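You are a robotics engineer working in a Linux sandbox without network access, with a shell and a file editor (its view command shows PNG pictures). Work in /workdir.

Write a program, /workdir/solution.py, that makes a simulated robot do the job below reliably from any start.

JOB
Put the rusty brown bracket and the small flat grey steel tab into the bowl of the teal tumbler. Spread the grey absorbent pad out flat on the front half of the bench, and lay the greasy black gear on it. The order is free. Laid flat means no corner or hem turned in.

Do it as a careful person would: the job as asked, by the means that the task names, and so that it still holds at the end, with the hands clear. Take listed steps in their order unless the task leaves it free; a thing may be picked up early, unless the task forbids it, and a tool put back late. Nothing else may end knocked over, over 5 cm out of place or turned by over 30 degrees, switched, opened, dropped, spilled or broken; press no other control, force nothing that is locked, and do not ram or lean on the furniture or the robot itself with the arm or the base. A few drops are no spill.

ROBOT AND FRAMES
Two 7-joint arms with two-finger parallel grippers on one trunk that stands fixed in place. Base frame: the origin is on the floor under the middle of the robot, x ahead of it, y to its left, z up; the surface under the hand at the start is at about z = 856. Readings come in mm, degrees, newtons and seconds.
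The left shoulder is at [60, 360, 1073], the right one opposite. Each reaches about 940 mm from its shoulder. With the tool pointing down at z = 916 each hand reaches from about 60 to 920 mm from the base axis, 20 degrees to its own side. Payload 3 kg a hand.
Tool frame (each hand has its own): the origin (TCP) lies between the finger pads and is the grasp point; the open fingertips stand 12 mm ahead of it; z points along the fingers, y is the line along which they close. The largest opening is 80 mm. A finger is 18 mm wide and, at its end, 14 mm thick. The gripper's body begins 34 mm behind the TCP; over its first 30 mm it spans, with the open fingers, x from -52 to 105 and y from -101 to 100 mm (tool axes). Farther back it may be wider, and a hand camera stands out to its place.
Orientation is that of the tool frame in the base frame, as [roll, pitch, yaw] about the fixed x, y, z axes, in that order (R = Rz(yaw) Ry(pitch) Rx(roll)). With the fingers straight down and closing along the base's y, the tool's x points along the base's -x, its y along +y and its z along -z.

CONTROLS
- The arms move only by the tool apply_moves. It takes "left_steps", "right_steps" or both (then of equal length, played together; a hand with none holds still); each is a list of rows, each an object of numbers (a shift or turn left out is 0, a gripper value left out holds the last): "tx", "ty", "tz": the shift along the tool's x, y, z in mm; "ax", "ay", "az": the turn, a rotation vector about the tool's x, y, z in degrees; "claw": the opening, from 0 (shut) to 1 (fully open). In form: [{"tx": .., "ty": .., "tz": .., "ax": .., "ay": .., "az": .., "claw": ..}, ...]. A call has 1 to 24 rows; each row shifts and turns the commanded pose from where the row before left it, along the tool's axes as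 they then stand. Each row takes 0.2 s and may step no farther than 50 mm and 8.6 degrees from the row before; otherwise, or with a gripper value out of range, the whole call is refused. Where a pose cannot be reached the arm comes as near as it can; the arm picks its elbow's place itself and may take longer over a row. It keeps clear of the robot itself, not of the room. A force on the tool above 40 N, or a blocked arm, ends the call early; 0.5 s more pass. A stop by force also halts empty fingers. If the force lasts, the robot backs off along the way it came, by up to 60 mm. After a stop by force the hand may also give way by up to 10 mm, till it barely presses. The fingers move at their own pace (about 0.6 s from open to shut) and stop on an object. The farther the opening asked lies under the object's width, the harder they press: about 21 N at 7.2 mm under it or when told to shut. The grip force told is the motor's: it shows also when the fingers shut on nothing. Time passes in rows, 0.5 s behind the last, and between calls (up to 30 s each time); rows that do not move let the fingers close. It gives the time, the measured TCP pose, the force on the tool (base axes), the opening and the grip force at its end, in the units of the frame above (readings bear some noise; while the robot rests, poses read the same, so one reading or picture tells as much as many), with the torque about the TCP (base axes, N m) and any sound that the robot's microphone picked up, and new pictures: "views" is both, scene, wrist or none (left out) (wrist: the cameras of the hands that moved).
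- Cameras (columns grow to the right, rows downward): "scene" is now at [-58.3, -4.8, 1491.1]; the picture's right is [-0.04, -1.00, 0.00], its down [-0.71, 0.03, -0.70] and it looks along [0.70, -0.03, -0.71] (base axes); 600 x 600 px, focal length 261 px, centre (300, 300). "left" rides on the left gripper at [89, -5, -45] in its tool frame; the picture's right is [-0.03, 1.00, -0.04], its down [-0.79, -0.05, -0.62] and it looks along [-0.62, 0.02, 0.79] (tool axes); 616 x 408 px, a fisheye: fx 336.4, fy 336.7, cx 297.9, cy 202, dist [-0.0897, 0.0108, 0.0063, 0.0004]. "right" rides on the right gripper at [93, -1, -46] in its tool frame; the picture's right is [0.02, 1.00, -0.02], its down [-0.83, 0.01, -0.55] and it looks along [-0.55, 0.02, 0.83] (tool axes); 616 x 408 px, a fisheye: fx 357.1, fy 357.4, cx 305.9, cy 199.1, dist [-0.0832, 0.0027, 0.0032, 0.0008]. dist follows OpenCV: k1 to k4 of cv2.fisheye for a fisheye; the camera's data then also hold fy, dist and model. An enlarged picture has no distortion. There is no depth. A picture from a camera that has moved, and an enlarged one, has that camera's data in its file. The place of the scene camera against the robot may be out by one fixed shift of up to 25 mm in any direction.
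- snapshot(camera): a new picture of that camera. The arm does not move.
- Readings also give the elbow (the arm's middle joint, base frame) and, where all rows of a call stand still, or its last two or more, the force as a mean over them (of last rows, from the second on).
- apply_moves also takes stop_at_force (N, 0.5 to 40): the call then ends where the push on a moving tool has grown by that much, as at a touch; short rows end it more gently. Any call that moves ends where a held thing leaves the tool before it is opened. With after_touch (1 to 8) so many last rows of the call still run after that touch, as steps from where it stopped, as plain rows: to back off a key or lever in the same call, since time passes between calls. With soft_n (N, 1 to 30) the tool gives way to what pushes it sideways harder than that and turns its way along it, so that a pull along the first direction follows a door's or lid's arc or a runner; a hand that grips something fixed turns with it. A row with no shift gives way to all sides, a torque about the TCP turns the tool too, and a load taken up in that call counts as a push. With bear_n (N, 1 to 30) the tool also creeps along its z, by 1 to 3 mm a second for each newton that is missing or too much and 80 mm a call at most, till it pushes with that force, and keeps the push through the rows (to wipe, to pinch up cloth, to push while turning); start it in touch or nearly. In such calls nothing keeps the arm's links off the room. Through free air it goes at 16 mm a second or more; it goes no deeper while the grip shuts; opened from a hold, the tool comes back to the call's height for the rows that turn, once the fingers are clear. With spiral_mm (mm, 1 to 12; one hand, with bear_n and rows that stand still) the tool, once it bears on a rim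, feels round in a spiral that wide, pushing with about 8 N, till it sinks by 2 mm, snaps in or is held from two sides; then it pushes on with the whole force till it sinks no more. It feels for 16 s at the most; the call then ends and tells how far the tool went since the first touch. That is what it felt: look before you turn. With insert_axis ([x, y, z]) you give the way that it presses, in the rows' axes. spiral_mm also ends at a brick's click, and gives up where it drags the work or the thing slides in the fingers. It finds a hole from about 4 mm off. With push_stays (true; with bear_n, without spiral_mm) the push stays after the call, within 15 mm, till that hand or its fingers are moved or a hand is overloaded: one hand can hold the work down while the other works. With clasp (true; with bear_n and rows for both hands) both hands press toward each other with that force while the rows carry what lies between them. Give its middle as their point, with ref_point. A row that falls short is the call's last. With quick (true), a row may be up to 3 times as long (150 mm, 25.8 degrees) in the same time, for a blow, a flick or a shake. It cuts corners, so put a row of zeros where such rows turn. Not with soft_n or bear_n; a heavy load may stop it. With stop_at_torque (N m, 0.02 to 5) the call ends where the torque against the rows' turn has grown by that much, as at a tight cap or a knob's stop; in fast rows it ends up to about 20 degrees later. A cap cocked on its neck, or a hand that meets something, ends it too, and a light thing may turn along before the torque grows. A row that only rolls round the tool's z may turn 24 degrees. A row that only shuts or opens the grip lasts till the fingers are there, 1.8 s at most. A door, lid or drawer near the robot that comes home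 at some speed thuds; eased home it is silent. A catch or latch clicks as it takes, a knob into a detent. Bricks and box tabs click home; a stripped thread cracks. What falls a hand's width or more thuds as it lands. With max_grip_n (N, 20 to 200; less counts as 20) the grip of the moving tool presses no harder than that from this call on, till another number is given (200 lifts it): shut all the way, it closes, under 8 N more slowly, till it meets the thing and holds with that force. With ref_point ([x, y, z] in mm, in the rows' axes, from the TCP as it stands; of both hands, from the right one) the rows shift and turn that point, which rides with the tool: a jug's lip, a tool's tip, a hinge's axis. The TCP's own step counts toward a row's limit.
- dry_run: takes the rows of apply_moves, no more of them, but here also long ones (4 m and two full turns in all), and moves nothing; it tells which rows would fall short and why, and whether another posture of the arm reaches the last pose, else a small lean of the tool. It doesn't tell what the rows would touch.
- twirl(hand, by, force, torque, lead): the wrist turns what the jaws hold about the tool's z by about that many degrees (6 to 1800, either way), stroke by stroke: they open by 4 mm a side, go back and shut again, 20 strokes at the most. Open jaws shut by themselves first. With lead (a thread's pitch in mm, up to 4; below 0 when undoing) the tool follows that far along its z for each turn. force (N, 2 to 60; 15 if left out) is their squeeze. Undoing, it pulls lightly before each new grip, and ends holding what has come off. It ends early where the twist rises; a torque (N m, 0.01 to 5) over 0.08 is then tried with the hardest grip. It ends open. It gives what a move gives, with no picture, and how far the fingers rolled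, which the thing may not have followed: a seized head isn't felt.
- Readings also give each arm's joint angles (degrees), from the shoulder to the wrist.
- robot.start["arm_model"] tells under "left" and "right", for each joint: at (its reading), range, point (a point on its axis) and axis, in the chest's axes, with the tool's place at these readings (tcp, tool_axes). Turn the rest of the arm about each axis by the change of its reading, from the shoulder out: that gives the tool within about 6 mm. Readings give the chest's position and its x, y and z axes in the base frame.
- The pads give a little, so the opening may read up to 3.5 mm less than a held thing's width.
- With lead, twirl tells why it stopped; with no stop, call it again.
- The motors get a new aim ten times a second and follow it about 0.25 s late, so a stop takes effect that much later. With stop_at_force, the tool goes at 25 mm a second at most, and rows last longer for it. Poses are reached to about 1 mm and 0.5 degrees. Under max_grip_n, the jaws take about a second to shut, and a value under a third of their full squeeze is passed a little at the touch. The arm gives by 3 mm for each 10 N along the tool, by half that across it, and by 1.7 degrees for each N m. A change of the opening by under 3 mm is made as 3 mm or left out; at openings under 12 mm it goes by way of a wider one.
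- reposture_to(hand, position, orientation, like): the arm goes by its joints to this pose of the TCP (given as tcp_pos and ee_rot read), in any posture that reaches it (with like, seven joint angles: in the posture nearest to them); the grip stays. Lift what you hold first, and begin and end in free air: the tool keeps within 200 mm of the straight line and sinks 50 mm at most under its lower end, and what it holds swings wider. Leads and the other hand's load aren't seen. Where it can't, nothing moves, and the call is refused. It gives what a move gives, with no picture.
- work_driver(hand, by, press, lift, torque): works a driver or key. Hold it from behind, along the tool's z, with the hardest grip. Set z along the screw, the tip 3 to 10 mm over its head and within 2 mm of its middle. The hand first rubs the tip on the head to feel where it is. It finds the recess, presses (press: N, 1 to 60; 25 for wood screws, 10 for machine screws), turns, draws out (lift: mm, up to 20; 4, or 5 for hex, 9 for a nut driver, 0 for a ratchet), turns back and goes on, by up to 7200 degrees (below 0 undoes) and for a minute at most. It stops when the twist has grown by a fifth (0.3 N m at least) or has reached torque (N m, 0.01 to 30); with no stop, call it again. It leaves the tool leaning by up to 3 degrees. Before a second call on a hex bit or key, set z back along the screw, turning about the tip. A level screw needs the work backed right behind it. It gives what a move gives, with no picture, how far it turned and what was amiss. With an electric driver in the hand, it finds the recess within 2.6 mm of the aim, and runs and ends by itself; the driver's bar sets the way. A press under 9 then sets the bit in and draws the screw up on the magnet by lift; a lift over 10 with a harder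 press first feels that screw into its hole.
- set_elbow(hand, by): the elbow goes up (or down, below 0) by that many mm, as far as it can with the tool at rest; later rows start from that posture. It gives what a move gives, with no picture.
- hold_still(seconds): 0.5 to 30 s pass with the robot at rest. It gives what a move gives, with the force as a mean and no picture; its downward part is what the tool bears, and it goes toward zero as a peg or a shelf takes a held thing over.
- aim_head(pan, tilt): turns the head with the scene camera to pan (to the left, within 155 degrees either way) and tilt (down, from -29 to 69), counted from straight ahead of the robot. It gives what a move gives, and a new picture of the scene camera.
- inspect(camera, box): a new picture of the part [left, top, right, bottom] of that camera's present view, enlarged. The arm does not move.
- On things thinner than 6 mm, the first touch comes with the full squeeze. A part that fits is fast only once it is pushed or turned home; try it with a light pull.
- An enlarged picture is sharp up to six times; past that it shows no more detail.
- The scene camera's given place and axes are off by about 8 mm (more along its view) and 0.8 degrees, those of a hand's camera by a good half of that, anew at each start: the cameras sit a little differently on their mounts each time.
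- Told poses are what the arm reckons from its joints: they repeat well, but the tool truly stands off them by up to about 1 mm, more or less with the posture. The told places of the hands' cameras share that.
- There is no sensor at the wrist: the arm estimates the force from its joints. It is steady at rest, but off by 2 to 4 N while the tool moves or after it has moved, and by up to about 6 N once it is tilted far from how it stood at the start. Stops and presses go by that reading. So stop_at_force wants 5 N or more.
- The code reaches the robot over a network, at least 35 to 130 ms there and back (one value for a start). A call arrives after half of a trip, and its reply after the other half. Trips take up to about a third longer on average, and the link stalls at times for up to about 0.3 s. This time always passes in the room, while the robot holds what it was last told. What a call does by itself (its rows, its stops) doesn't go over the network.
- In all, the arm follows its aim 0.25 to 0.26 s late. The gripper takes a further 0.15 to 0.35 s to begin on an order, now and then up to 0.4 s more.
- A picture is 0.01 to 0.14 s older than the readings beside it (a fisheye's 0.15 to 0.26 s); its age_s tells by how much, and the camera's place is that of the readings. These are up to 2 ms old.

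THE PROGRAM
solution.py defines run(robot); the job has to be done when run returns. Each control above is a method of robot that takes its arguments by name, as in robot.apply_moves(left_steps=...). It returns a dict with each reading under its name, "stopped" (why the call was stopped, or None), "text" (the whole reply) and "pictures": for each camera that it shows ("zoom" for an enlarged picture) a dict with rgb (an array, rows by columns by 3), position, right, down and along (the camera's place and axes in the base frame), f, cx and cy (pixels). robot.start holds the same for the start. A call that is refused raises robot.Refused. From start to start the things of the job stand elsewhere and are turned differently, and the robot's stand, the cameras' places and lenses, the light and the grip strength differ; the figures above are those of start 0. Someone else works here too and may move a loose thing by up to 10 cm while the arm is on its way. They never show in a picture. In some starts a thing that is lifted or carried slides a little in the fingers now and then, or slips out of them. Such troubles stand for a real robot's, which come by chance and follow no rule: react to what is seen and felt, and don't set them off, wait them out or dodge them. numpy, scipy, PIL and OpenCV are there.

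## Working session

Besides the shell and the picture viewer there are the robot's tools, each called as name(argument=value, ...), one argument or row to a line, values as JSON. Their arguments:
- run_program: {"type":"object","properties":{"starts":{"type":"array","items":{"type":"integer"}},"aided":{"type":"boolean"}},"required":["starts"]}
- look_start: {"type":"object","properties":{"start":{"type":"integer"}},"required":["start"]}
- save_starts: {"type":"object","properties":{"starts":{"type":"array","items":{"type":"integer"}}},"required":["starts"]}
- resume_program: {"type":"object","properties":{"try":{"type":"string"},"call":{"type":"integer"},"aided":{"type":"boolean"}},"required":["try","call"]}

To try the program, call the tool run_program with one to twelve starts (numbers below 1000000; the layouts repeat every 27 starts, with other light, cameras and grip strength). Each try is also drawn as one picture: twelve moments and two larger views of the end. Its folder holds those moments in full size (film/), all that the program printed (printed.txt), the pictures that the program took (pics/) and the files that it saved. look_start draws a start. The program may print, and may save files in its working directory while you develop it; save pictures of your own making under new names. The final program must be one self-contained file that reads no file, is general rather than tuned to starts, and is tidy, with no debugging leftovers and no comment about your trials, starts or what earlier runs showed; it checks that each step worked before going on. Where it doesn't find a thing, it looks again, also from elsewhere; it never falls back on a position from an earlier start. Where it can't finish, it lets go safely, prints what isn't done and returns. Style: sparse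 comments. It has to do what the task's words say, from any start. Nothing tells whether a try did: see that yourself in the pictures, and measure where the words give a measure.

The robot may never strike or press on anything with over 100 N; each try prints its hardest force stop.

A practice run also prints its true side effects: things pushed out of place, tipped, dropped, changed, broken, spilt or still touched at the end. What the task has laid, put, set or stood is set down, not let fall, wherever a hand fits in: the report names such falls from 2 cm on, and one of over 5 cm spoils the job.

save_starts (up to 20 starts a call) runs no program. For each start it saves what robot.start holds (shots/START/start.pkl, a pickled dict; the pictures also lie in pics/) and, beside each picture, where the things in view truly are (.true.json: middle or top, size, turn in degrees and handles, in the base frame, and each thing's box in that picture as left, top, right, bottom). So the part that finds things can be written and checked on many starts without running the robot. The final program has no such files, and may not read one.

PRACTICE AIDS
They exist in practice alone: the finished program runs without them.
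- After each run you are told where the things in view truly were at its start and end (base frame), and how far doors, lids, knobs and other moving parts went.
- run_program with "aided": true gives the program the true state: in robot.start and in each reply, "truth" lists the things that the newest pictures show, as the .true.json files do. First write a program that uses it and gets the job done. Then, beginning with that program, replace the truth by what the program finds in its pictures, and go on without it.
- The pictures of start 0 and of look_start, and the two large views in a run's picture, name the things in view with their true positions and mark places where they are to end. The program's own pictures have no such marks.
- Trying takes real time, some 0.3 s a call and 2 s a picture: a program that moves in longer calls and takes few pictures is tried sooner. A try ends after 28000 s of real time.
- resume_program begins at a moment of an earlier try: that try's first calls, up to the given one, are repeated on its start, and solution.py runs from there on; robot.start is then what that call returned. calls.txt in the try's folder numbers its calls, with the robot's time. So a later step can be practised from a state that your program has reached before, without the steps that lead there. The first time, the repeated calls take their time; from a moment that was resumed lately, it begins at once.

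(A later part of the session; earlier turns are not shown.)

```bash
cd /workdir/dev; cat src/10_head.py src/20_view.py src/40_parts.py
```

```text
"""Bracket and tab into the tumbler's bowl; pad flat on the bench's front half, gear on the pad.

Lengths are in mm and angles in degrees. The bench frame has its origin in the middle of the
top's front edge: u runs toward the wall, v to the left. A tool pose is [x, y, z, yaw, lean]:
fingers down, leaning toward the direction yaw, with the hand camera on the opposite side.
"""
import itertools
from collections import namedtuple

import cv2
import numpy as np
from scipy import ndimage
from scipy.optimize import least_squares, minimize
from scipy.spatial.transform import Rotation

HANDS = ('left', 'right')
BENCH_DEPTH, BENCH_LENGTH, BENCH_ROUGH_Z = 600, 1100, 860
BOWL_ON_BENCH, BEFORE_BOWL = (470, 300), (246, 260)
BOWL_RADIUS, BOWL_WALL = 134, 9
BOWL_FOOT, BOWL_FILL, BOWL_RIM = 168, 195, 250
JUG, JUG_LABEL = ((-22, -92, 0), (100, 92, 280)), ((0, -58, 18), (0, 58, 135))
PAD_SIZE = (216, 176)
FINGERTIP, FULL_OPENING, RELEASE = 12, 80, 12
HOVER, CARRY = 90, 65
TOUCH_FORCE = 6
MOUNT_PLAY = np.array([3, 3, 4, 0.35, 0.35, 0.35])
UP = np.array([0., 0., 1.])

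# Fixed furniture, as boxes (lowest corner, highest corner) in the bench frame.
TUMBLER = {
    'body': ((348, 163, 0), (595, 437, 125)),
    'front feet': ((360, 133, 0), (392, 467, 22)),
    'back feet': ((540, 133, 0), (576, 467, 22)),
    'buttons': ((330, 318, 30), (350, 412, 70)),
}
FURNITURE = {
    **TUMBLER,
    'shelf': ((440, -800, 530), (700, 650, 850)),
    'wall': ((620, -3000, -900), (900, 3000, 2000)),
    'cabinet': ((-50, 770, -200), (700, 1800, 590)),
    'washer': ((20, -1500, -900), (700, -620, 80)),
}
BENCH_TOP = ((0, -BENCH_LENGTH / 2, -60), (BENCH_DEPTH, BENCH_LENGTH / 2, 0))

# Radius and height of an upright cylinder that holds each loose part.
BULK = {'bracket': (32, 46), 'tab': (28, 4), 'gear': (37, 28)}


class Trouble(Exception):
    """A step did not work out."""


class DeadEnd(Trouble):
    """A step did not work out, and would not if it were tried again at once."""


def wrap(angle, period=360):
    return (angle + period / 2) % period - period / 2


def heading(angle):
    return np.array([np.cos(np.radians(angle)), np.sin(np.radians(angle)), 0.])


def bearing(vector):
    return np.degrees(np.arctan2(vector[1], vector[0]))


def turn(angle):
    c, s = np.cos(np.radians(angle)), np.sin(np.radians(angle))
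    return np.array([[c, -s, 0], [s, c, 0], [0, 0, 1]])


def apart(a, b):
    return np.hypot(a[0] - b[0], a[1] - b[1])


def box_corners(low, high):
    return np.array(list(itertools.product(*zip(low, high))), float)


def peaks(image, spacing, count):
    cells = np.argwhere((image == ndimage.maximum_filter(image, spacing)) & (image > 0))
    return sorted(map(tuple, cells), key=lambda cell: -image[cell])[:count]


def climb(score, start, strides):
    """The nearest maximum of a score, and its value."""
    simplex = start + np.vstack([np.zeros(len(start)), np.diag(strides)])
    fit = minimize(lambda x: -score(x), start, method='Nelder-Mead',
                   options={'initial_simplex': simplex, 'xatol': 0.2, 'fatol': 1})
    return fit.x, -fit.fun


class Frame:
    """A place and a turn about the vertical."""

    def __init__(self, origin, yaw=0.):
        self.origin, self.yaw, self.axes = np.array(origin, float), float(yaw), turn(yaw)

    def world(self, points):
        return self.origin + np.asarray(points, float) @ self.axes.T

    def local(self, points):
        return (np.asarray(points, float) - self.origin) @ self.axes

    def grid(self, u_range, v_range, step, height=0.):
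        u, v = np.meshgrid(np.arange(*u_range, step), np.arange(*v_range, step), indexing='ij')
        return self.world(np.stack([u, v, np.full(u.shape, height)], -1))


def on_bench(bench, points, inset=0.):
    local = bench.local(points)
    return ((np.abs(local[..., 0] - BENCH_DEPTH / 2) < BENCH_DEPTH / 2 - inset)
            & (np.abs(local[..., 1]) < BENCH_LENGTH / 2 - inset))


# ---------------------------------------------------------------- pictures

def colour_cast(rgb):
    pixels = cv2.blur(rgb, (3, 3)).reshape(-1, 3).astype(np.float32)
    low, high = pixels.min(1), pixels.max(1)
    greys = pixels[(low > 30) & (high < 235) & (low > 0.6 * high)]
    return np.median(greys / greys.mean(1, keepdims=True), 0)


class View:
    """A white-balanced picture with its camera."""

    def __init__(self, picture, cast, camera=None):
        self.camera = camera
        self.rgb = picture['rgb'].astype(np.float32) / cast
        self.centre = np.array([picture['cx'], picture['cy']]) - 0.5
        self.focal = np.array([picture['f'], picture.get('fy', picture['f'])])
        self.dist = picture['dist'] if picture.get('model') == 'fisheye' else None
        axes = Rotation.from_matrix(np.column_stack([picture[k] for k in ('right', 'down', 'along')]))
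        self.told = np.array(picture['position'], float), axes.as_matrix()
        self.position, self.axes = self.told
        self.clear = np.ones(self.rgb.shape[:2], bool)
        if self.dist is not None:
            rows, columns = np.indices(self.clear.shape)
            self.clear = np.hypot(columns - self.centre[0], rows - self.centre[1]) < 325
        red, green, blue = cv2.split(cv2.GaussianBlur(self.rgb, (0, 0), 0.8))
        self.grey = (red + green + blue) / 3
        self.redness = (red - green) / (red + green + 8)
        self.yellowness = (green - blue) / (green + blue + 8)

    def correct(self, error):
        """Applies a mounting error: a shift and a turn in the camera's own axes."""
        position, axes = self.told
        self.position = position + axes @ error[:3]
        self.axes = axes @ Rotation.from_rotvec(error[3:], degrees=True).as_matrix()

    def _bend(self, angle):
        return np.polyval([*self.dist[::-1], 1], np.minimum(angle, 1.4) ** 2)

    def project(self, points):
        local = (np.asarray(points, float) - self.position) @ self.axes
        if self.dist is None:
            scale = 1 / np.maximum(local[..., 2], 1e-3)
        else:
            radius = np.hypot(local[..., 0], local[..., 1]) + 1e-9
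            angle = np.arctan2(radius, local[..., 2])
            scale = angle * self._bend(angle) / radius
        return self.centre + self.focal * local[..., :2] * scale[..., None]

    def rays(self, pixels):
        flat = (np.asarray(pixels, float) - self.centre) / self.focal
        radius = np.linalg.norm(flat, axis=-1, keepdims=True) + 1e-9
        angle = np.arctan(radius)
        if self.dist is not None:
            for _ in range(8):
                angle = radius / self._bend(angle)
        return np.concatenate([flat / radius * np.sin(angle), np.cos(angle)], -1) @ self.axes.T

    def on_level(self, pixels, z):
        rays = self.rays(pixels)
        return self.position + rays * (z - self.position[2]) / np.minimum(rays[..., 2:], -1e-3)

    def sample(self, image, grid, clear=None):
        """The image at a grid of points, and where that grid is in clear view."""
        pixels = self.project(grid).astype(np.float32)
        values = cv2.remap(image.astype(np.float32), pixels, None, cv2.INTER_LINEAR,
                           borderMode=cv2.BORDER_REPLICATE)
        clear = self.clear if clear is None else clear
        return values, cv2.remap(clear.astype(np.uint8), pixels, None, cv2.INTER_NEAREST) > 0

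    def hits(self, origin, axes, boxes):
        """The pixels that look at any of these boxes, given in a frame of their own."""
        height, width = self.clear.shape
        rays = self.rays(np.stack(np.meshgrid(np.arange(1.5, width, 4), np.arange(1.5, height, 4)), -1))
        rays, eye = rays @ axes + 1e-9, (self.position - origin) @ axes
        hit = np.zeros(rays.shape[:2], bool)
        for box in boxes:
            spans = (np.array(box) - eye)[:, None, None] / rays
            hit |= np.maximum(spans.min(0).max(2), 0) < spans.max(0).min(2)
        return cv2.resize(hit.astype(np.uint8), (width, height)) > 0

    def hide_gripper(self, tcp, axes, opening):
        half = opening / 2
        finger = np.array([((-14, half - 10, -12), (14, half + 24, 19)),
                           ((-15, half - 4, -40), (15, half + 44, -4))])
        palm = (-25, -110, -45), (25, 110, -27)
        self.clear &= ~self.hits(tcp, axes, [*finger, *finger * [1, -1, 1], palm])

    def yellow(self):
        sure = (self.yellowness > 0.27) & (self.redness > 0) & (self.redness < 0.45 * self.yellowness)
        strength = cv2.blur(self.rgb[..., 1] - self.rgb[..., 2], (3, 3))
        return ndimage.maximum_filter(sure, 5) & (strength > ndimage.maximum_filter(strength, 7) / 2)

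    def teal(self):
        return (self.redness < -0.14) & (np.abs(self.yellowness + 0.01) < 0.08)

    def rusty(self):
        rusty = (self.redness > 0.14) & (self.yellowness > -0.03) & (self.yellowness < 1.5 * self.redness)
        return cv2.medianBlur(rusty.astype(np.uint8), 3) > 0

    def purple(self):
        purple = (self.yellowness < -0.14) & (self.redness > 0.02) & (self.grey > 25)
        return ndimage.binary_closing(purple, np.ones((15, 15)))


def blobs(mask, least):
    """The pixels (column, row) of each connected patch, the largest first."""
    _, labels, stats, _ = cv2.connectedComponentsWithStats(mask.astype(np.uint8))
    areas = stats[1:, cv2.CC_STAT_AREA]
    return [np.argwhere(labels == i + 1)[:, ::-1] for i in np.argsort(-areas) if areas[i] >= least]


def silhouette_match(sights, spot, extent):
    """A function that tells how well some convex bodies cover the marked pixels round the spot."""
    windows = []
    for view, marked, clear in sights:
        pixels = view.project(spot + box_corners((-1, -1, 0), (1, 1, 1)) * extent)
        low, high = np.clip([pixels.min(0), pixels.max(0)], 0, clear.shape[::-1]).astype(int)
        window = np.s_[low[1]:high[1], low[0]:high[0]]
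        if clear[window].any():
            windows.append((view, low, (marked & clear)[window], clear[window]))

    def match(bodies):
        shared = either = 0
        for view, low, marked, clear in windows:
            drawn = np.zeros(marked.shape, np.uint8)
            for corners in np.rint((view.project(bodies) - low) * 16).astype(np.int32):
                cv2.fillConvexPoly(drawn, cv2.convexHull(corners), 1, shift=4)
            shared += np.count_nonzero(drawn & marked)
            either += np.count_nonzero(drawn & clear | marked)
        return shared / max(either, 400)

    return match


# ---------------------------------------------------------------- finding the things

class Part(Frame):
    """A thing as seen: the middle of its footprint, its turn, its size and the face it lies on."""

    def __init__(self, origin, yaw=0., size=(0, 0), face='flat'):
        super().__init__(origin, yaw)
        self.size, self.face = np.array(size, float), face

    def corners(self):
        return self.world(box_corners((*-self.size / 2, 0), (*self.size / 2, 0))[::2])


def rectangle(length, width):
    along = np.linspace(-0.47, 0.47, 32)
    sides = [length / 2 + 1j * width * along, 1j * width / 2 - length * along]
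    return np.array([*sides, *np.negative(sides)])


def wheel(radius, tooth=0, teeth=0):
    angles = np.linspace(0, 2 * np.pi, 8 * radius, endpoint=False).reshape(4, -1)
    return (radius + tooth / 2 * np.cos(teeth * angles)) * np.exp(1j * angles)


# A thing's level rims by their heights, each as four runs of points (complex numbers); the turns
# to try, the grid's step, how far a rim may stray, and the least score that counts as a find.
Outline = namedtuple('Outline', 'rims turns step slack least')
OUTLINES = {
    'tab': Outline([(3, rectangle(50, 30))], range(0, 180, 6), 1.2, 0.6, 0.43),
    'gear': Outline([(0, wheel(33, 6, 16)), (12, wheel(33, 6, 16)), (28, wheel(16)), (28, wheel(8))],
                    np.arange(0, 22, 3.75), 1, 0.6, 0.16),
    'pad': Outline([(4, rectangle(*PAD_SIZE))], range(0, 180, 4), 3, 4, 0.27),
}


class Edges:
    """The edges that some views show on one level, as doubled angles and regardless of contrast."""

    def __init__(self, views, room, grid, slack, matt=False):
        self.frame, self.step = Frame(grid[0, 0], room.bench.yaw), apart(grid[0, 0], grid[0, 1])
        total, weights = np.zeros(grid.shape[:2], np.complex64), 1e-6
        for view in views:
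            clear = room.unobstructed(view) & ~ndimage.maximum_filter(view.rusty(), 3)
            values, seen = view.sample(np.log(view.grey + 10), grid, clear)
            if matt:
                values = cv2.medianBlur(cv2.medianBlur(values, 5), 5)
            down, right = np.gradient(cv2.GaussianBlur(values, (0, 0), 0.7))
            edges = (down + 1j * right) ** 2
            edges /= np.abs(edges) / 2 + cv2.GaussianBlur(np.abs(edges), (0, 0), 3) + 0.008 ** 2
            sight = view.position - grid
            weight = (300 * sight[..., 2] / (sight ** 2).sum(2)) ** 2 * ndimage.minimum_filter(seen, 5)
            total += weight * edges
            weights = weights + weight
        self.field, self.seen = ndimage.gaussian_filter(total / weights, slack / self.step), weights > 1e-3

    def _turned(self, rim, yaw):
        rim = rim * np.exp(1j * np.radians(yaw - self.frame.yaw)) / self.step
        tangents = np.gradient(rim, axis=1)
        return np.array([rim.real, rim.imag]), -(tangents / np.abs(tangents)) ** 2

    def scan(self, rim, yaw):
        """The rim's total support with its middle at each cell."""
        cells, normals = self._turned(rim, yaw)
        radius = int(np.abs(cells).max()) + 1
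        kernel = np.zeros((2 * radius + 1,) * 2, complex)
        np.add.at(kernel, tuple(np.rint(cells).astype(int) + radius), normals)
        return sum(cv2.filter2D(np.float32(part(self.field)), -1, part(kernel), borderType=cv2.BORDER_CONSTANT)
                   for part in (np.real, np.imag))

    def support(self, rim, x, y, yaw):
        """For each point of the rim, how much of an edge runs along it and whether it is in view."""
        cells, normals = self._turned(rim, yaw)
        cells += self.frame.local([x, y, 0])[:2, None, None] / self.step
        return np.array([(ndimage.map_coordinates(self.field, cells, order=1) * normals.conj()).real,
                         ndimage.map_coordinates(self.seen, cells, order=0)])


def find_outline(name, views, room, spot, reach, expected=None, matt=False):
    """The best fit of a thing's rims. All four sides must show, or three where it was expected."""
    rims, turns, step, slack, least = OUTLINES[name]
    radius = np.abs(rims[0][1]).max()
    grid = room.grid_round(spot, reach + radius + 15, step)
    levels = {height: Edges(views, room, grid + height * UP, slack, matt) for height in dict(rims)}

    def score(place):
        support, seen = np.concatenate([levels[height].support(rim, *place) for height, rim in rims], 2)
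        sides = np.sort(support.mean(1) / np.maximum(seen.mean(1), 0.5))[bool(expected):]
        return (sides.mean() + sides[0]) / 2

    scans = np.dstack([sum(levels[height].scan(rim, yaw) for height, rim in rims) for yaw in turns])
    within = (np.linalg.norm((grid - spot)[..., :2], axis=2) < reach + 5) & on_bench(room.bench, grid)
    fits = [climb(score, (*grid[cell][:2], turns[scans[cell].argmax()]), (step, step, 2))
            for cell in peaks(scans.max(2) * within, int(radius / step), 5)]
    place, best = max(fits, key=lambda fit: fit[1], default=(None, 0))
    if best < least:
        return None
    part = measure_pad(*levels.values(), place) if name == 'pad' else Part([*place[:2], 0], place[2])
    part.origin[2] = room.z
    return part


def measure_pad(edges, place):
    """The pad with its size. It lies flat if it has its full size and no corner is missing."""
    fit = climb(lambda x: edges.support(rectangle(*x[3:]), *x[:3])[0].mean(),
                (*place, *PAD_SIZE), (3, 3, 1, -6, -6))[0]
    support, seen = edges.support(rectangle(*fit[3:]), *fit[:3])
    corners = np.roll(support + 1 - seen, 3)[:, :6].mean(1)
    flat = corners.min() > 0.1 and np.all(fit[3:] / PAD_SIZE > 0.95)
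    return Part([*place[:2], 0], place[2], PAD_SIZE, 'flat' if flat else 'creased')


def hem_shows(view, room, hem):
    """Whether an edge runs through this frame's origin, along its y."""
    edges = Edges([view], room, room.grid_round(hem.origin, 120, 3) + 6 * UP, 4)
    line = 1j * np.linspace(-70, 70, 32)[None]
    fits = [edges.support(line, *hem.world([off, 0, 0])[:2], hem.yaw) for off in (-9, -3, 3)]
    return any(support.mean() > 0.3 * max(seen.mean(), 0.7) for support, seen in fits)


def bracket_plates():
    """The corners of the bracket's two plates, for each face that it can rest on."""
    plates = np.array([box_corners((-25, -20, 0), (25, 20, 4)), box_corners((-25, -20, 0), (25, -16, 40))])
    faces = {'leg': plates, 'end': plates[..., ::-1],
             'edges': plates @ Rotation.from_euler('x', -135, degrees=True).as_matrix().T}
    return {face: corners - (corners.min((0, 1)) + np.ptp(corners, (0, 1)) * [0.5, 0.5, 0])
            for face, corners in faces.items()}


def find_bracket(views, room, spot, reach, expected):
    faces = bracket_plates()
    grid = room.grid_round(spot, reach + 20, 3) + 18 * UP
    sights = [(view, view.rusty(), room.unobstructed(view)) for view in views]
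    samples = [view.sample(rusty, grid, clear) for view, rusty, clear in sights]
    rust = sum(values * seen for values, seen in samples) / (sum(seen for _, seen in samples) + 0.3)
    rust = cv2.GaussianBlur(rust * on_bench(room.bench, grid), (0, 0), 5)
    spots = [grid[cell] - 18 * UP for cell in peaks(rust, 30, 4) if rust[cell] > 0.06]
    fits = []
    for spot in [expected.origin] if expected else spots:
        match = silhouette_match(sights, spot, 55)
        tries = [(expected.face, expected.yaw)] if expected else itertools.product(faces, range(0, 360, 45))
        for face, yaw in tries:
            place, score = climb(lambda x: match(Frame([*x[:2], room.z], x[2]).world(faces[face])),
                                 (*spot[:2], yaw), (8, 8, 15))
            fits.append((score, Part([*place[:2], room.z], place[2], face=face)))
    score, part = max(fits, key=lambda fit: fit[0], default=(0, None))
    return part if score > 0.7 else None


def find_thing(name, views, room, spot, reach, expected=None):
    if name == 'bracket':
        part = find_bracket(views, room, spot, reach, expected)
    else:
        part = find_outline(name, views, room, spot, reach, expected)
    if name == 'tab' and not (part or expected):  # glints on its burr can break up its outline
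        part = find_outline(name, views, room, spot, reach, matt=True)
    return part if part and apart(part.origin, spot) < reach else None


def find_in_bowl(name, view, room):
    """The rusty patch, or the grey one, on the bowl's greenish filling."""
    grid = Frame(room.bowl).grid((-110, 110), (-110, 110), 2, BOWL_FILL + BULK[name][1] / 4)
    at_rim = view.on_level(view.project(grid), room.z + BOWL_RIM)
    rust, seen = view.sample(view.rusty(), grid)
    for points, radius in ((grid, 110), (at_rim, BOWL_RADIUS - BOWL_WALL - 3)):
        seen &= np.linalg.norm((points - room.bowl)[..., :2], axis=2) < radius
    patch = rust > 0.5
    if name == 'tab':
        seen &= ~ndimage.maximum_filter(patch, 7) & (view.sample(view.grey, grid)[0] > 20)
        tint = view.sample(cv2.blur(view.redness - 0.4 * view.yellowness, (3, 3)), grid)[0]
        patch = seen.any() and tint > np.median(tint[seen]) + 0.022
    for cells in blobs(ndimage.binary_opening(patch & seen, np.ones((3, 3))), 40):
        return Part([*grid[cells[:, 1], cells[:, 0], :2].mean(0), room.z + BOWL_FILL])
    return None
```

```bash
cd /workdir/dev; cat src/65_scout.py src/60_motion.py
```

```text
def tips_at(hand, point, yaw, lean):
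    """The pose that has the fingertips over the point, with their lowest edge at its height."""
    pose = hand.arm.pose(point, yaw, lean)
    return shifted(pose, UP * 9 * abs(np.sin(np.radians(lean))) - FINGERTIP * tool_axes(pose)[:, 2])


def effort(hand, pose):
    stretch = abs(apart(pose, hand.arm.shoulder) - 550) / 10
    return stretch + max(0, hand.arm.twist(pose) - 70) / 2 + 35 * hand.parked


def cheapest_first(options):
    return [option[1:] for option in sorted(options, key=lambda option: option[0])]


def ways_down(hand, load, spot):
    """Ways that set the load on the spot and leave it, the least turn of the hand first."""
    height, lean = load.stance
    for swing in sorted(range(-160, 181, 20), key=abs):
        pose = hand.arm.pose(spot, hand.yaw + swing, lean)
        pose = at_height(shifted(pose, -tool_axes(pose) @ load.middle), spot[2] + height)
        yield [at_height(pose, hand.room.z + CARRY), pose, hand.hover(pose)]


def ways_into_bowl(hand, load):
    """Ways that bring the load down in the near half of the bowl, the best first.

    The shelf leaves no room for an upright hand, so it leans in with its camera outside the rim.
    """
    room, facing = hand.room, hand.arm.facing(hand.room.bowl)
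    inside = [room.parts[name].origin for name in BULK if room.in_bowl(name)]
    options = []
    for lean, side, share, radius in itertools.product(
            range(16, 57, 5), (38, -38, 25, -25, 55, -55, 10, -10), (1, 0.65, 0.3, 0), (60, 68, 76, 84)):
        spot = room.bowl - heading(facing + side) * radius
        pose = hand.arm.pose(spot, facing + side * share, lean)
        if load:
            pose = shifted(pose, -tool_axes(pose) @ load.middle)
        crowding = sum(max(0, 64 - apart(spot, other)) for other in inside) if load else 0
        options.append((lean + abs(abs(side) - 38) + radius / 4 - 2 * share + 4 * crowding, pose))
    return (bowl_way(room, pose, load) for pose, in cheapest_first(options))


def lean_in_bowl(hand, load):
    """How far the hand has to lean to bring the load into the bowl; infinite if it cannot."""
    return next((way[-1][4] for way in ways_into_bowl(hand, load)
                 if hand.leeway(way[::-1], load.width + RELEASE, load.name, True) > hand.PLAN_GAP), np.inf)


# ---------------------------------------------------------------- looking about

class Scout:
    """Takes the pictures and keeps the room up to date."""

    CAMERA_IN_TOOL, LINE_OF_SIGHT = np.array([91, 0, -45]), np.array([-0.45, 0, 0.89])

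    def __init__(self, robot):
        self.robot, self.readings = robot, dict(robot.start)
        self.casts = {camera: colour_cast(picture['rgb'])
                      for camera, picture in robot.start['pictures'].items()}
        self.mount_errors, self.references, self.doubted = {}, [], {}
        self.room = self.find_workplace()
        left, right = self.hands = [Hand(name, robot, self.readings, self.room) for name in HANDS]
        left.other, right.other = right, left

    def view(self, camera, reply):
        view = View(reply['pictures'][camera], self.casts[camera], camera)
        view.correct(self.mount_errors.get(camera, np.zeros(6)))
        if camera in HANDS:
            tcp, angles, opening = (self.readings[f'{camera}_{what}']
                                    for what in ('tcp_pos', 'ee_rot', 'gripper_width'))
            view.hide_gripper(tcp, Rotation.from_euler('xyz', angles, degrees=True).as_matrix(), opening)
        return view

    def find_workplace(self):
        views = [self.view(camera, self.robot.start) for camera in self.casts]
        bowl = find_bowl(views, BENCH_ROUGH_Z)
        for pan in (0, 45, -45, 90, -90):
            if bowl is None:
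                views.append(self.view('scene', self.robot.aim_head(pan=pan, tilt=45)))
                bowl = find_bowl(views, BENCH_ROUGH_Z)
        if bowl is None:
            raise Trouble('the tumbler is nowhere to be seen')
        bench = find_bench(views, bowl, np.arange(-70, 71, 2), 48, 4)
        return Room(bench, bench.world([*BOWL_ON_BENCH, 0]))

    def glance(self, hand):
        hand.play([{}], views='wrist')
        return self.view(hand.name, self.readings)

    def look(self, hand):
        hand.set_opening(FULL_OPENING)
        view = self.glance(hand)
        if self.references and sum(other.camera == hand.name for other in self.references) < 3:
            self.references.append(view)
            self.mount_errors = calibrate(self.references, self.room.bench, 12)[0]
        return view

    def measure(self, views):
        """Calibrates the hand cameras, and with them finds the bench, the bowl and the jug exactly."""
        room = self.room
        for search in (20, 5):
            self.mount_errors, room.bench.origin[2] = calibrate(views, room.bench, search)
        bowl = find_bowl(views, room.z)
        if bowl is None:
            raise Trouble('the bowl is not where it seemed to be')
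        room.bowl = bowl
        room.bench = find_bench(views, bowl, room.bench.yaw + np.arange(-5, 5.1, 0.5), 24, 2)
        jug = find_jug(views, room.bench)
        if jug:
            room.jug = jug, [JUG]
        room.doubt, self.references = 0, list(views)

    def look_at(self, target, distance, swing, lean):
        """A hand camera's view of the target, from as near to the asked direction as is free."""
        options = []
        for hand, more_swing, more_lean, scale in itertools.product(
                self.hands, range(-100, 101, 25), (0, 15, -15, 30), (1, 0.8, 1.25)):
            angles = self.room.bench.yaw + swing + more_swing, lean + more_lean
            offset = self.CAMERA_IN_TOOL + self.LINE_OF_SIGHT * distance * scale
            pose = hand.arm.pose(target - tool_axes([0, 0, 0, *angles]) @ offset, *angles)
            cost = abs(more_swing) + 2 * abs(more_lean) + 100 * abs(scale - 1)
            if pose[2] > self.room.z + HOVER:
                options.append((cost + effort(hand, pose), hand, pose))
        for hand, pose in cheapest_first(options):
            if hand.leeway([pose], FULL_OPENING) > hand.TRAVEL_GAP and hand.travel(pose):
                return self.look(hand)
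        raise Trouble('no hand can get a view of that place')

    def sweep(self, v, swing=0):
        """Three views of one end of the bench."""
        sights = (170, 380, -50, 0), (330, 520, 0, 20), (170, 380, 50, -15)
        return [self.look_at(self.room.bench.world([u, v, 0]), distance, swing + side, lean)
                for u, distance, side, lean in sights]

    def survey(self):
        for swing in (0, 25, -25):
            try:
                views = self.sweep(-280, swing) + self.sweep(280, swing)
                self.measure(views)
                break
            except Trouble as trouble:
                print(f'Setback (survey): {trouble}.')
        else:
            raise Trouble('the bench and the tumbler cannot be made out')
        for name in ('pad', 'bracket', 'gear', 'tab'):
            self.note(name, views, self.room.bench.world([BENCH_DEPTH / 2, 0, 0]), BENCH_LENGTH)

    def note(self, name, views, spot, reach, expected=None):
        """Looks for a thing in these views, within reach of a spot, and records what it finds."""
        part = find_thing(name, views, self.room, spot, reach, expected)
        if part:
            self.room.parts[name] = part
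        return part

    def confirm(self, name, hand):
        """The part as seen from just over it, or None if it has to be looked for anew.

        A place that has been found anew after such a doubt stands even if this view fails again.
        """
        part, doubted = self.room.parts[name], self.doubted.pop(name, None)
        seen = self.note(name, [self.look(hand)], part.origin, 14, part)
        if seen or (doubted and apart(doubted.origin, part.origin) < 6):
            return seen or part
        self.doubted[name] = part
        self.room.lose(name, part.origin)
        return None

    def look_closely(self, name, spot, swing=0):
        distance = 380 if name == 'pad' else 260
        views = [self.look_at(spot, distance, swing + side, -5) for side in (-40, 40)]
        self.room.lose(name, spot)
        return self.note(name, views, spot, 180)

    def look_into_bowl(self, hand):
        """A view from a hand that is over the bowl, with its camera as far over the rim as it gets."""
        pose = hand.pose
        for rise, advance in ((40, 25), (55, 0), (15, 20), (45, -20)):
            higher = shifted(pose, rise * UP + advance * heading(pose[3]))
            way_out = at_height(bowl_way(self.room, higher, None)[0], higher[2])
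            if hand.leeway([pose, higher, way_out], FULL_OPENING, from_here=True) > hand.PLAN_GAP:
                hand.go(higher, 20, 12)
                break
        return self.look(hand)

    def search_bowl(self, name):
        """Looks into the bowl from several sides, since the rim hides a strip from each."""
        tried = []
        for hand in sorted(self.hands, key=lambda hand: hand.parked):
            for gate, over, _ in ways_into_bowl(hand, None):
                if all(abs(wrap(over[3] - yaw)) > 30 for yaw in tried) and hand.begin([gate, over], FULL_OPENING):
                    tried.append(over[3])
                    hand.go(over, 30, 12)
                    part = find_in_bowl(name, self.look_into_bowl(hand), self.room)
                    if part:
                        return part
        return None

    def locate(self, name):
        """The thing's place. If that is not known, looks where it was last, then everywhere."""
        room = self.room
        if not room.parts.get(name) and apart(room.last_seen.get(name, room.bowl), room.bowl) > BOWL_RADIUS:
            self.look_closely(name, room.last_seen[name])
        if not room.parts.get(name) and name in ('bracket', 'tab'):
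            room.parts[name] = self.search_bowl(name)
        for swing, v in itertools.product((25, -25), (280, -280)):
            if not room.parts.get(name):
                self.note(name, self.sweep(v, swing), room.bench.world([BENCH_DEPTH / 2, v, 0]), 450)
        if not room.parts.get(name):
            raise DeadEnd(f'the {name} is nowhere to be seen')
        return room.parts[name]


# ---------------------------------------------------------------- moving

class Hand:
    """Moves one arm along paths that are clear of the room."""

    TRAVEL_GAP, PLAN_GAP, WORK_GAP = 22, 7, 2

    def __init__(self, name, robot, readings, room):
        self.name, self.robot, self.readings, self.room = name, robot, readings, room
        self.arm = Arm(readings['arm_model'][name], np.array(readings['chest position']))
        self.other = None
        self.parked = False
        self.load = None
        self.dead_ends = 0
        self.yaw = self.arm.pose(self.read('tcp_pos'), bearing(self.axes[:, 1]) - 90)[3]

    def read(self, what):
        return np.array(self.readings[f'{self.name}_{what}'], float)

    @property
    def axes(self):
        return Rotation.from_euler('xyz', self.read('ee_rot'), degrees=True).as_matrix()

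    @property
    def pose(self):
        _, across, along = self.axes.T
        yaw = self.yaw + wrap(bearing(across) - 90 - self.yaw)
        return np.array([*self.read('tcp_pos'), yaw, bearing([-along[2], along @ heading(yaw)])])

    @property
    def opening(self):
        return float(self.read('gripper_width'))

    def body(self, joints=None):
        tips = finger_balls(self.opening)
        if self.load:
            tips = np.vstack([tips, (0, 0, FINGERTIP, self.load.reach)])
        return self.arm.body(self.read('joint angles') if joints is None else joints, tips)

    def call(self, control, **arguments):
        try:
            self.readings.update(control(**arguments))
        except self.robot.Refused as refusal:
            raise Trouble(f'a move was refused: {refusal}') from refusal
        self.yaw, self.parked = self.pose[3], False
        stopped = self.readings['stopped']
        if self.load and not self.holds(self.load):
            self.grip(self.load, 'slipped out of')
        return stopped

    def play(self, rows, **options):
        return self.call(self.robot.apply_moves, **{f'{self.name}_steps': rows}, **options)

    def move(self, goal, step=45, **options):
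        """Goes straight toward the goal; tells why it stopped early, if it did."""
        position, axes, rows = self.read('tcp_pos'), self.axes, []
        for pose in steps_between(self.pose, goal, step):
            spin = Rotation.from_matrix(axes.T @ tool_axes(pose)).as_rotvec(degrees=True)
            values = np.r_[(pose[:3] - position) @ axes, spin].tolist()
            rows.append(dict(zip(('tx', 'ty', 'tz', 'ax', 'ay', 'az'), values)))
            position, axes = pose[:3], tool_axes(pose)
        rows.append({})
        for first in range(0, len(rows), 24):
            stopped = self.play(rows[first:first + 24], **options)
            if stopped:
                return stopped
        return None

    def go(self, goal, step=45, within=5):
        for _ in range(3):
            stopped = self.move(goal, min(step, 25) if self.load else step)
            if stopped:
                raise Trouble(stopped)
            if np.linalg.norm(self.pose - goal) < within:
                return
        raise Trouble(f'the {self.name} hand fell short of its aim')

    def lower(self, goal, slow):
        """Goes down toward the goal, slowly at the end; tells whether it felt something."""
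        if self.pose[2] > goal[2] + slow + 3:
            self.move(shifted(goal, UP * slow), 5, stop_at_force=TOUCH_FORCE + 2)
        return bool(self.move(goal, 1, stop_at_force=TOUCH_FORCE))

    def descend(self, pose, within):
        """Goes down to the pose, or to a touch no more than this far over it."""
        self.lower(pose, within)
        if self.pose[2] > pose[2] + within:
            raise Trouble('the hand met something on the way down')

    def touch(self, pose):
        """Feels for the surface that the fingertips should meet at this pose."""
        if not self.lower(shifted(pose, -UP * 16), 23) or self.pose[2] > pose[2] + 7:
            raise Trouble('the hand did not touch down where expected')

    def set_opening(self, opening):
        self.load = None
        if abs(opening - self.opening) > 3:
            self.play([{'claw': float(opening / FULL_OPENING)}, {}, {}])

    def holds(self, load):
        return max(load.width - 4, 1.5) < self.opening < load.width + 5 and self.read('gripper_force') > 6

    def grip(self, load, failure='was missed by'):
        self.load = None
        for _ in range(2):
            self.play([{'claw': 0}, {}, {}])
            if self.holds(load):
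                self.load = load
                return
        self.room.lose(load.name, self.pose)
        if self.opening > 1.5 and self.pose[2] > self.room.z + load.stance[0] + 10:
            self.load = load._replace(width=self.opening)
            raise Trouble(f'the {load.name} has turned in the fingers')
        self.set_opening(load.opening)
        raise Trouble(f'the {load.name} {failure} the fingers')

    def bear_on(self, pose):
        self.set_opening(0)
        self.touch(pose)

    def drag(self, shift):
        """Draws along what lies under the fingertips; slowly, since they can catch on the bare bench."""
        downward = (-UP @ self.axes).tolist()
        stopped = self.move(shifted(self.pose, shift), 3, bear_n=TOUCH_FORCE, insert_axis=downward)
        if stopped:
            raise Trouble(stopped)
        self.withdraw()

    def hover(self, pose):
        return backed_off(pose, self.room.z + HOVER)

    def leeway(self, poses, opening, handled=None, in_bowl=False, from_here=False):
        """The least clearance along a path of close work; below zero if it is out of reach."""
        joints = self.read('joint angles') if from_here else self.arm.posture(poses[0])
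        if joints is None or max(map(self.arm.twist, poses)) > (160 if from_here else 145):
            return -np.inf
        least, tips = np.inf, finger_balls(opening)
        for joints in self.arm.follow(joints, steps_along(poses, 25), 2 if from_here else 5):
            if joints is None:
                return -np.inf
            least = min(least, self.room.gap(self.arm.body(joints, tips), handled, in_bowl))
            if least < 0:
                break
        return least

    def begin(self, poses, opening, handled=None, in_bowl=False):
        """Travels to the start of a path of close work if all of it is clear; tells whether it is."""
        if self.leeway(poses[::-1], opening, handled, in_bowl) < self.PLAN_GAP or not self.travel(poses[0]):
            return False
        if self.leeway(poses, opening, handled, in_bowl, from_here=True) < self.PLAN_GAP:
            self.raise_elbow(20)
        return self.leeway(poses, opening, handled, in_bowl, from_here=True) > self.WORK_GAP

    def begin_drag(self, pose, shift, handled):
        end = shifted(pose, shift)
        return self.begin([self.hover(pose), pose, end, self.hover(end)], 0, handled)

    def route(self, goal):
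        """The shortest of some ways to the goal that keeps clear of everything; may be empty."""
        start, joints, last = self.pose, self.read('joint angles'), self.arm.posture(goal)
        other = np.concatenate(self.other.body())

        def gap(angles):
            body = self.body(angles)
            own = np.concatenate(body)[:, None]
            between = np.linalg.norm(own[..., :3] - other[:, :3], axis=2) - own[..., 3] - other[:, 3]
            return min(self.room.gap(body, self.load and self.load.name), between.min() - 20)

        def is_clear(way):
            poses = steps_along(way, 25)
            if self.load and not on_bench(self.room.bench, way[1:-1, :3], 120).all():
                return False
            for i, angles in enumerate(self.arm.follow(joints, poses)):
                needed = min(self.TRAVEL_GAP, ends[0] + 2 * i, ends[1] + 2 * (len(poses) - 1 - i))
                if angles is None or gap(angles) < needed:
                    return False
            return True

        if last is not None:
            ends = gap(joints) - 4, max(gap(last) - 10, 0)
            for way in detours(start, goal):
                if is_clear(way):
                    return list(way[1:])
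        return []

    def find_way(self, goal):
        self.withdraw()
        way = self.route(goal)
        self.dead_ends = 0 if way else self.dead_ends + 1
        if self.dead_ends % 8 == 7:
            raise Trouble(f'the {self.name} arm finds no clear way')
        for pose in way:
            self.go(pose)
        if way:
            self.raise_elbow(150)
        return bool(way)

    def raise_elbow(self, tolerated):
        """Undoes the sideways drift that the elbow gathers along the way."""
        joints = self.arm.posture(self.pose)
        if joints is not None:
            to_top = self.arm.chain(joints)[2][3] - self.read('elbow')
            if np.linalg.norm(to_top) > tolerated:
                self.call(self.robot.set_elbow, hand=self.name, by=max(float(to_top[2]), 5))

    def travel(self, goal):
        """Goes there by a clear way, with the other arm parked; tells whether there was one."""
        self.other.park()
        return self.find_way(goal)

    def withdraw(self):
        """Comes up from the bench, or up and back out of the bowl."""
        pose, room = self.pose, self.room
        if apart(pose, room.bowl) < BOWL_RADIUS + 40 and pose[2] > room.z + BOWL_FILL and pose[4] > 10:
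            gate, over, _ = bowl_way(room, pose, self.load)
            if over[2] > pose[2] + 5:
                self.go(over, 20, 12)
            self.go(at_height(gate, max(gate[2], pose[2])), 30)
        elif pose[2] < room.z + (CARRY if self.load else HOVER) - 12:
            self.go(self.hover(pose), 20)

    def park(self):
        for angle in np.sign(self.arm.shoulder[1]) * np.array([20, 0, 45, -20, 70]):
            pose = self.arm.pose(self.arm.shoulder + heading(angle) * 320 + UP * 300, angle)
            if not self.parked and self.leeway([pose], FULL_OPENING) > self.PLAN_GAP:
                self.parked = self.find_way(pose)


def detours(start, goal):
    """The straight way, then ways over one or two scattered points, the shortest first."""
    scatter = np.random.default_rng(0)
    ways = [np.array([start, goal])]
    for count, spread in itertools.product((1, 2), np.linspace(20, 160, 90)):
        between = start + (goal - start) * np.sort(scatter.random((count, 5)), 0)
        between[:, :3] += scatter.normal(0, spread, (count, 3))
        between[:, 2] = np.maximum(between[:, 2], min(start[2], goal[2]))
        ways.append(np.vstack([start, between, goal]))
    return sorted(ways, key=lambda way: np.linalg.norm(np.diff(way, axis=0), axis=1).sum() + 30 * len(way))


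def bowl_way(room, pose, load):
    """Three poses: before the bowl, over it, and down in it with the palm at the rim.

    The first is over open bench, far from the top's edges and off the tumbler's buttons.
    """
    crossing = at_height(pose, room.z + BOWL_RIM + (load.reach + 8 if load else 45))
    gate = np.r_[room.bench.world([*BEFORE_BOWL, 0])[:2], crossing[2:]]
    over = shifted(crossing, -15 * heading(pose[3]))
    palm_edge = tool_axes(pose) @ [14.5, 0, -34]
    return [gate, over, at_height(pose, room.z + BOWL_RIM - palm_edge[2])]
```

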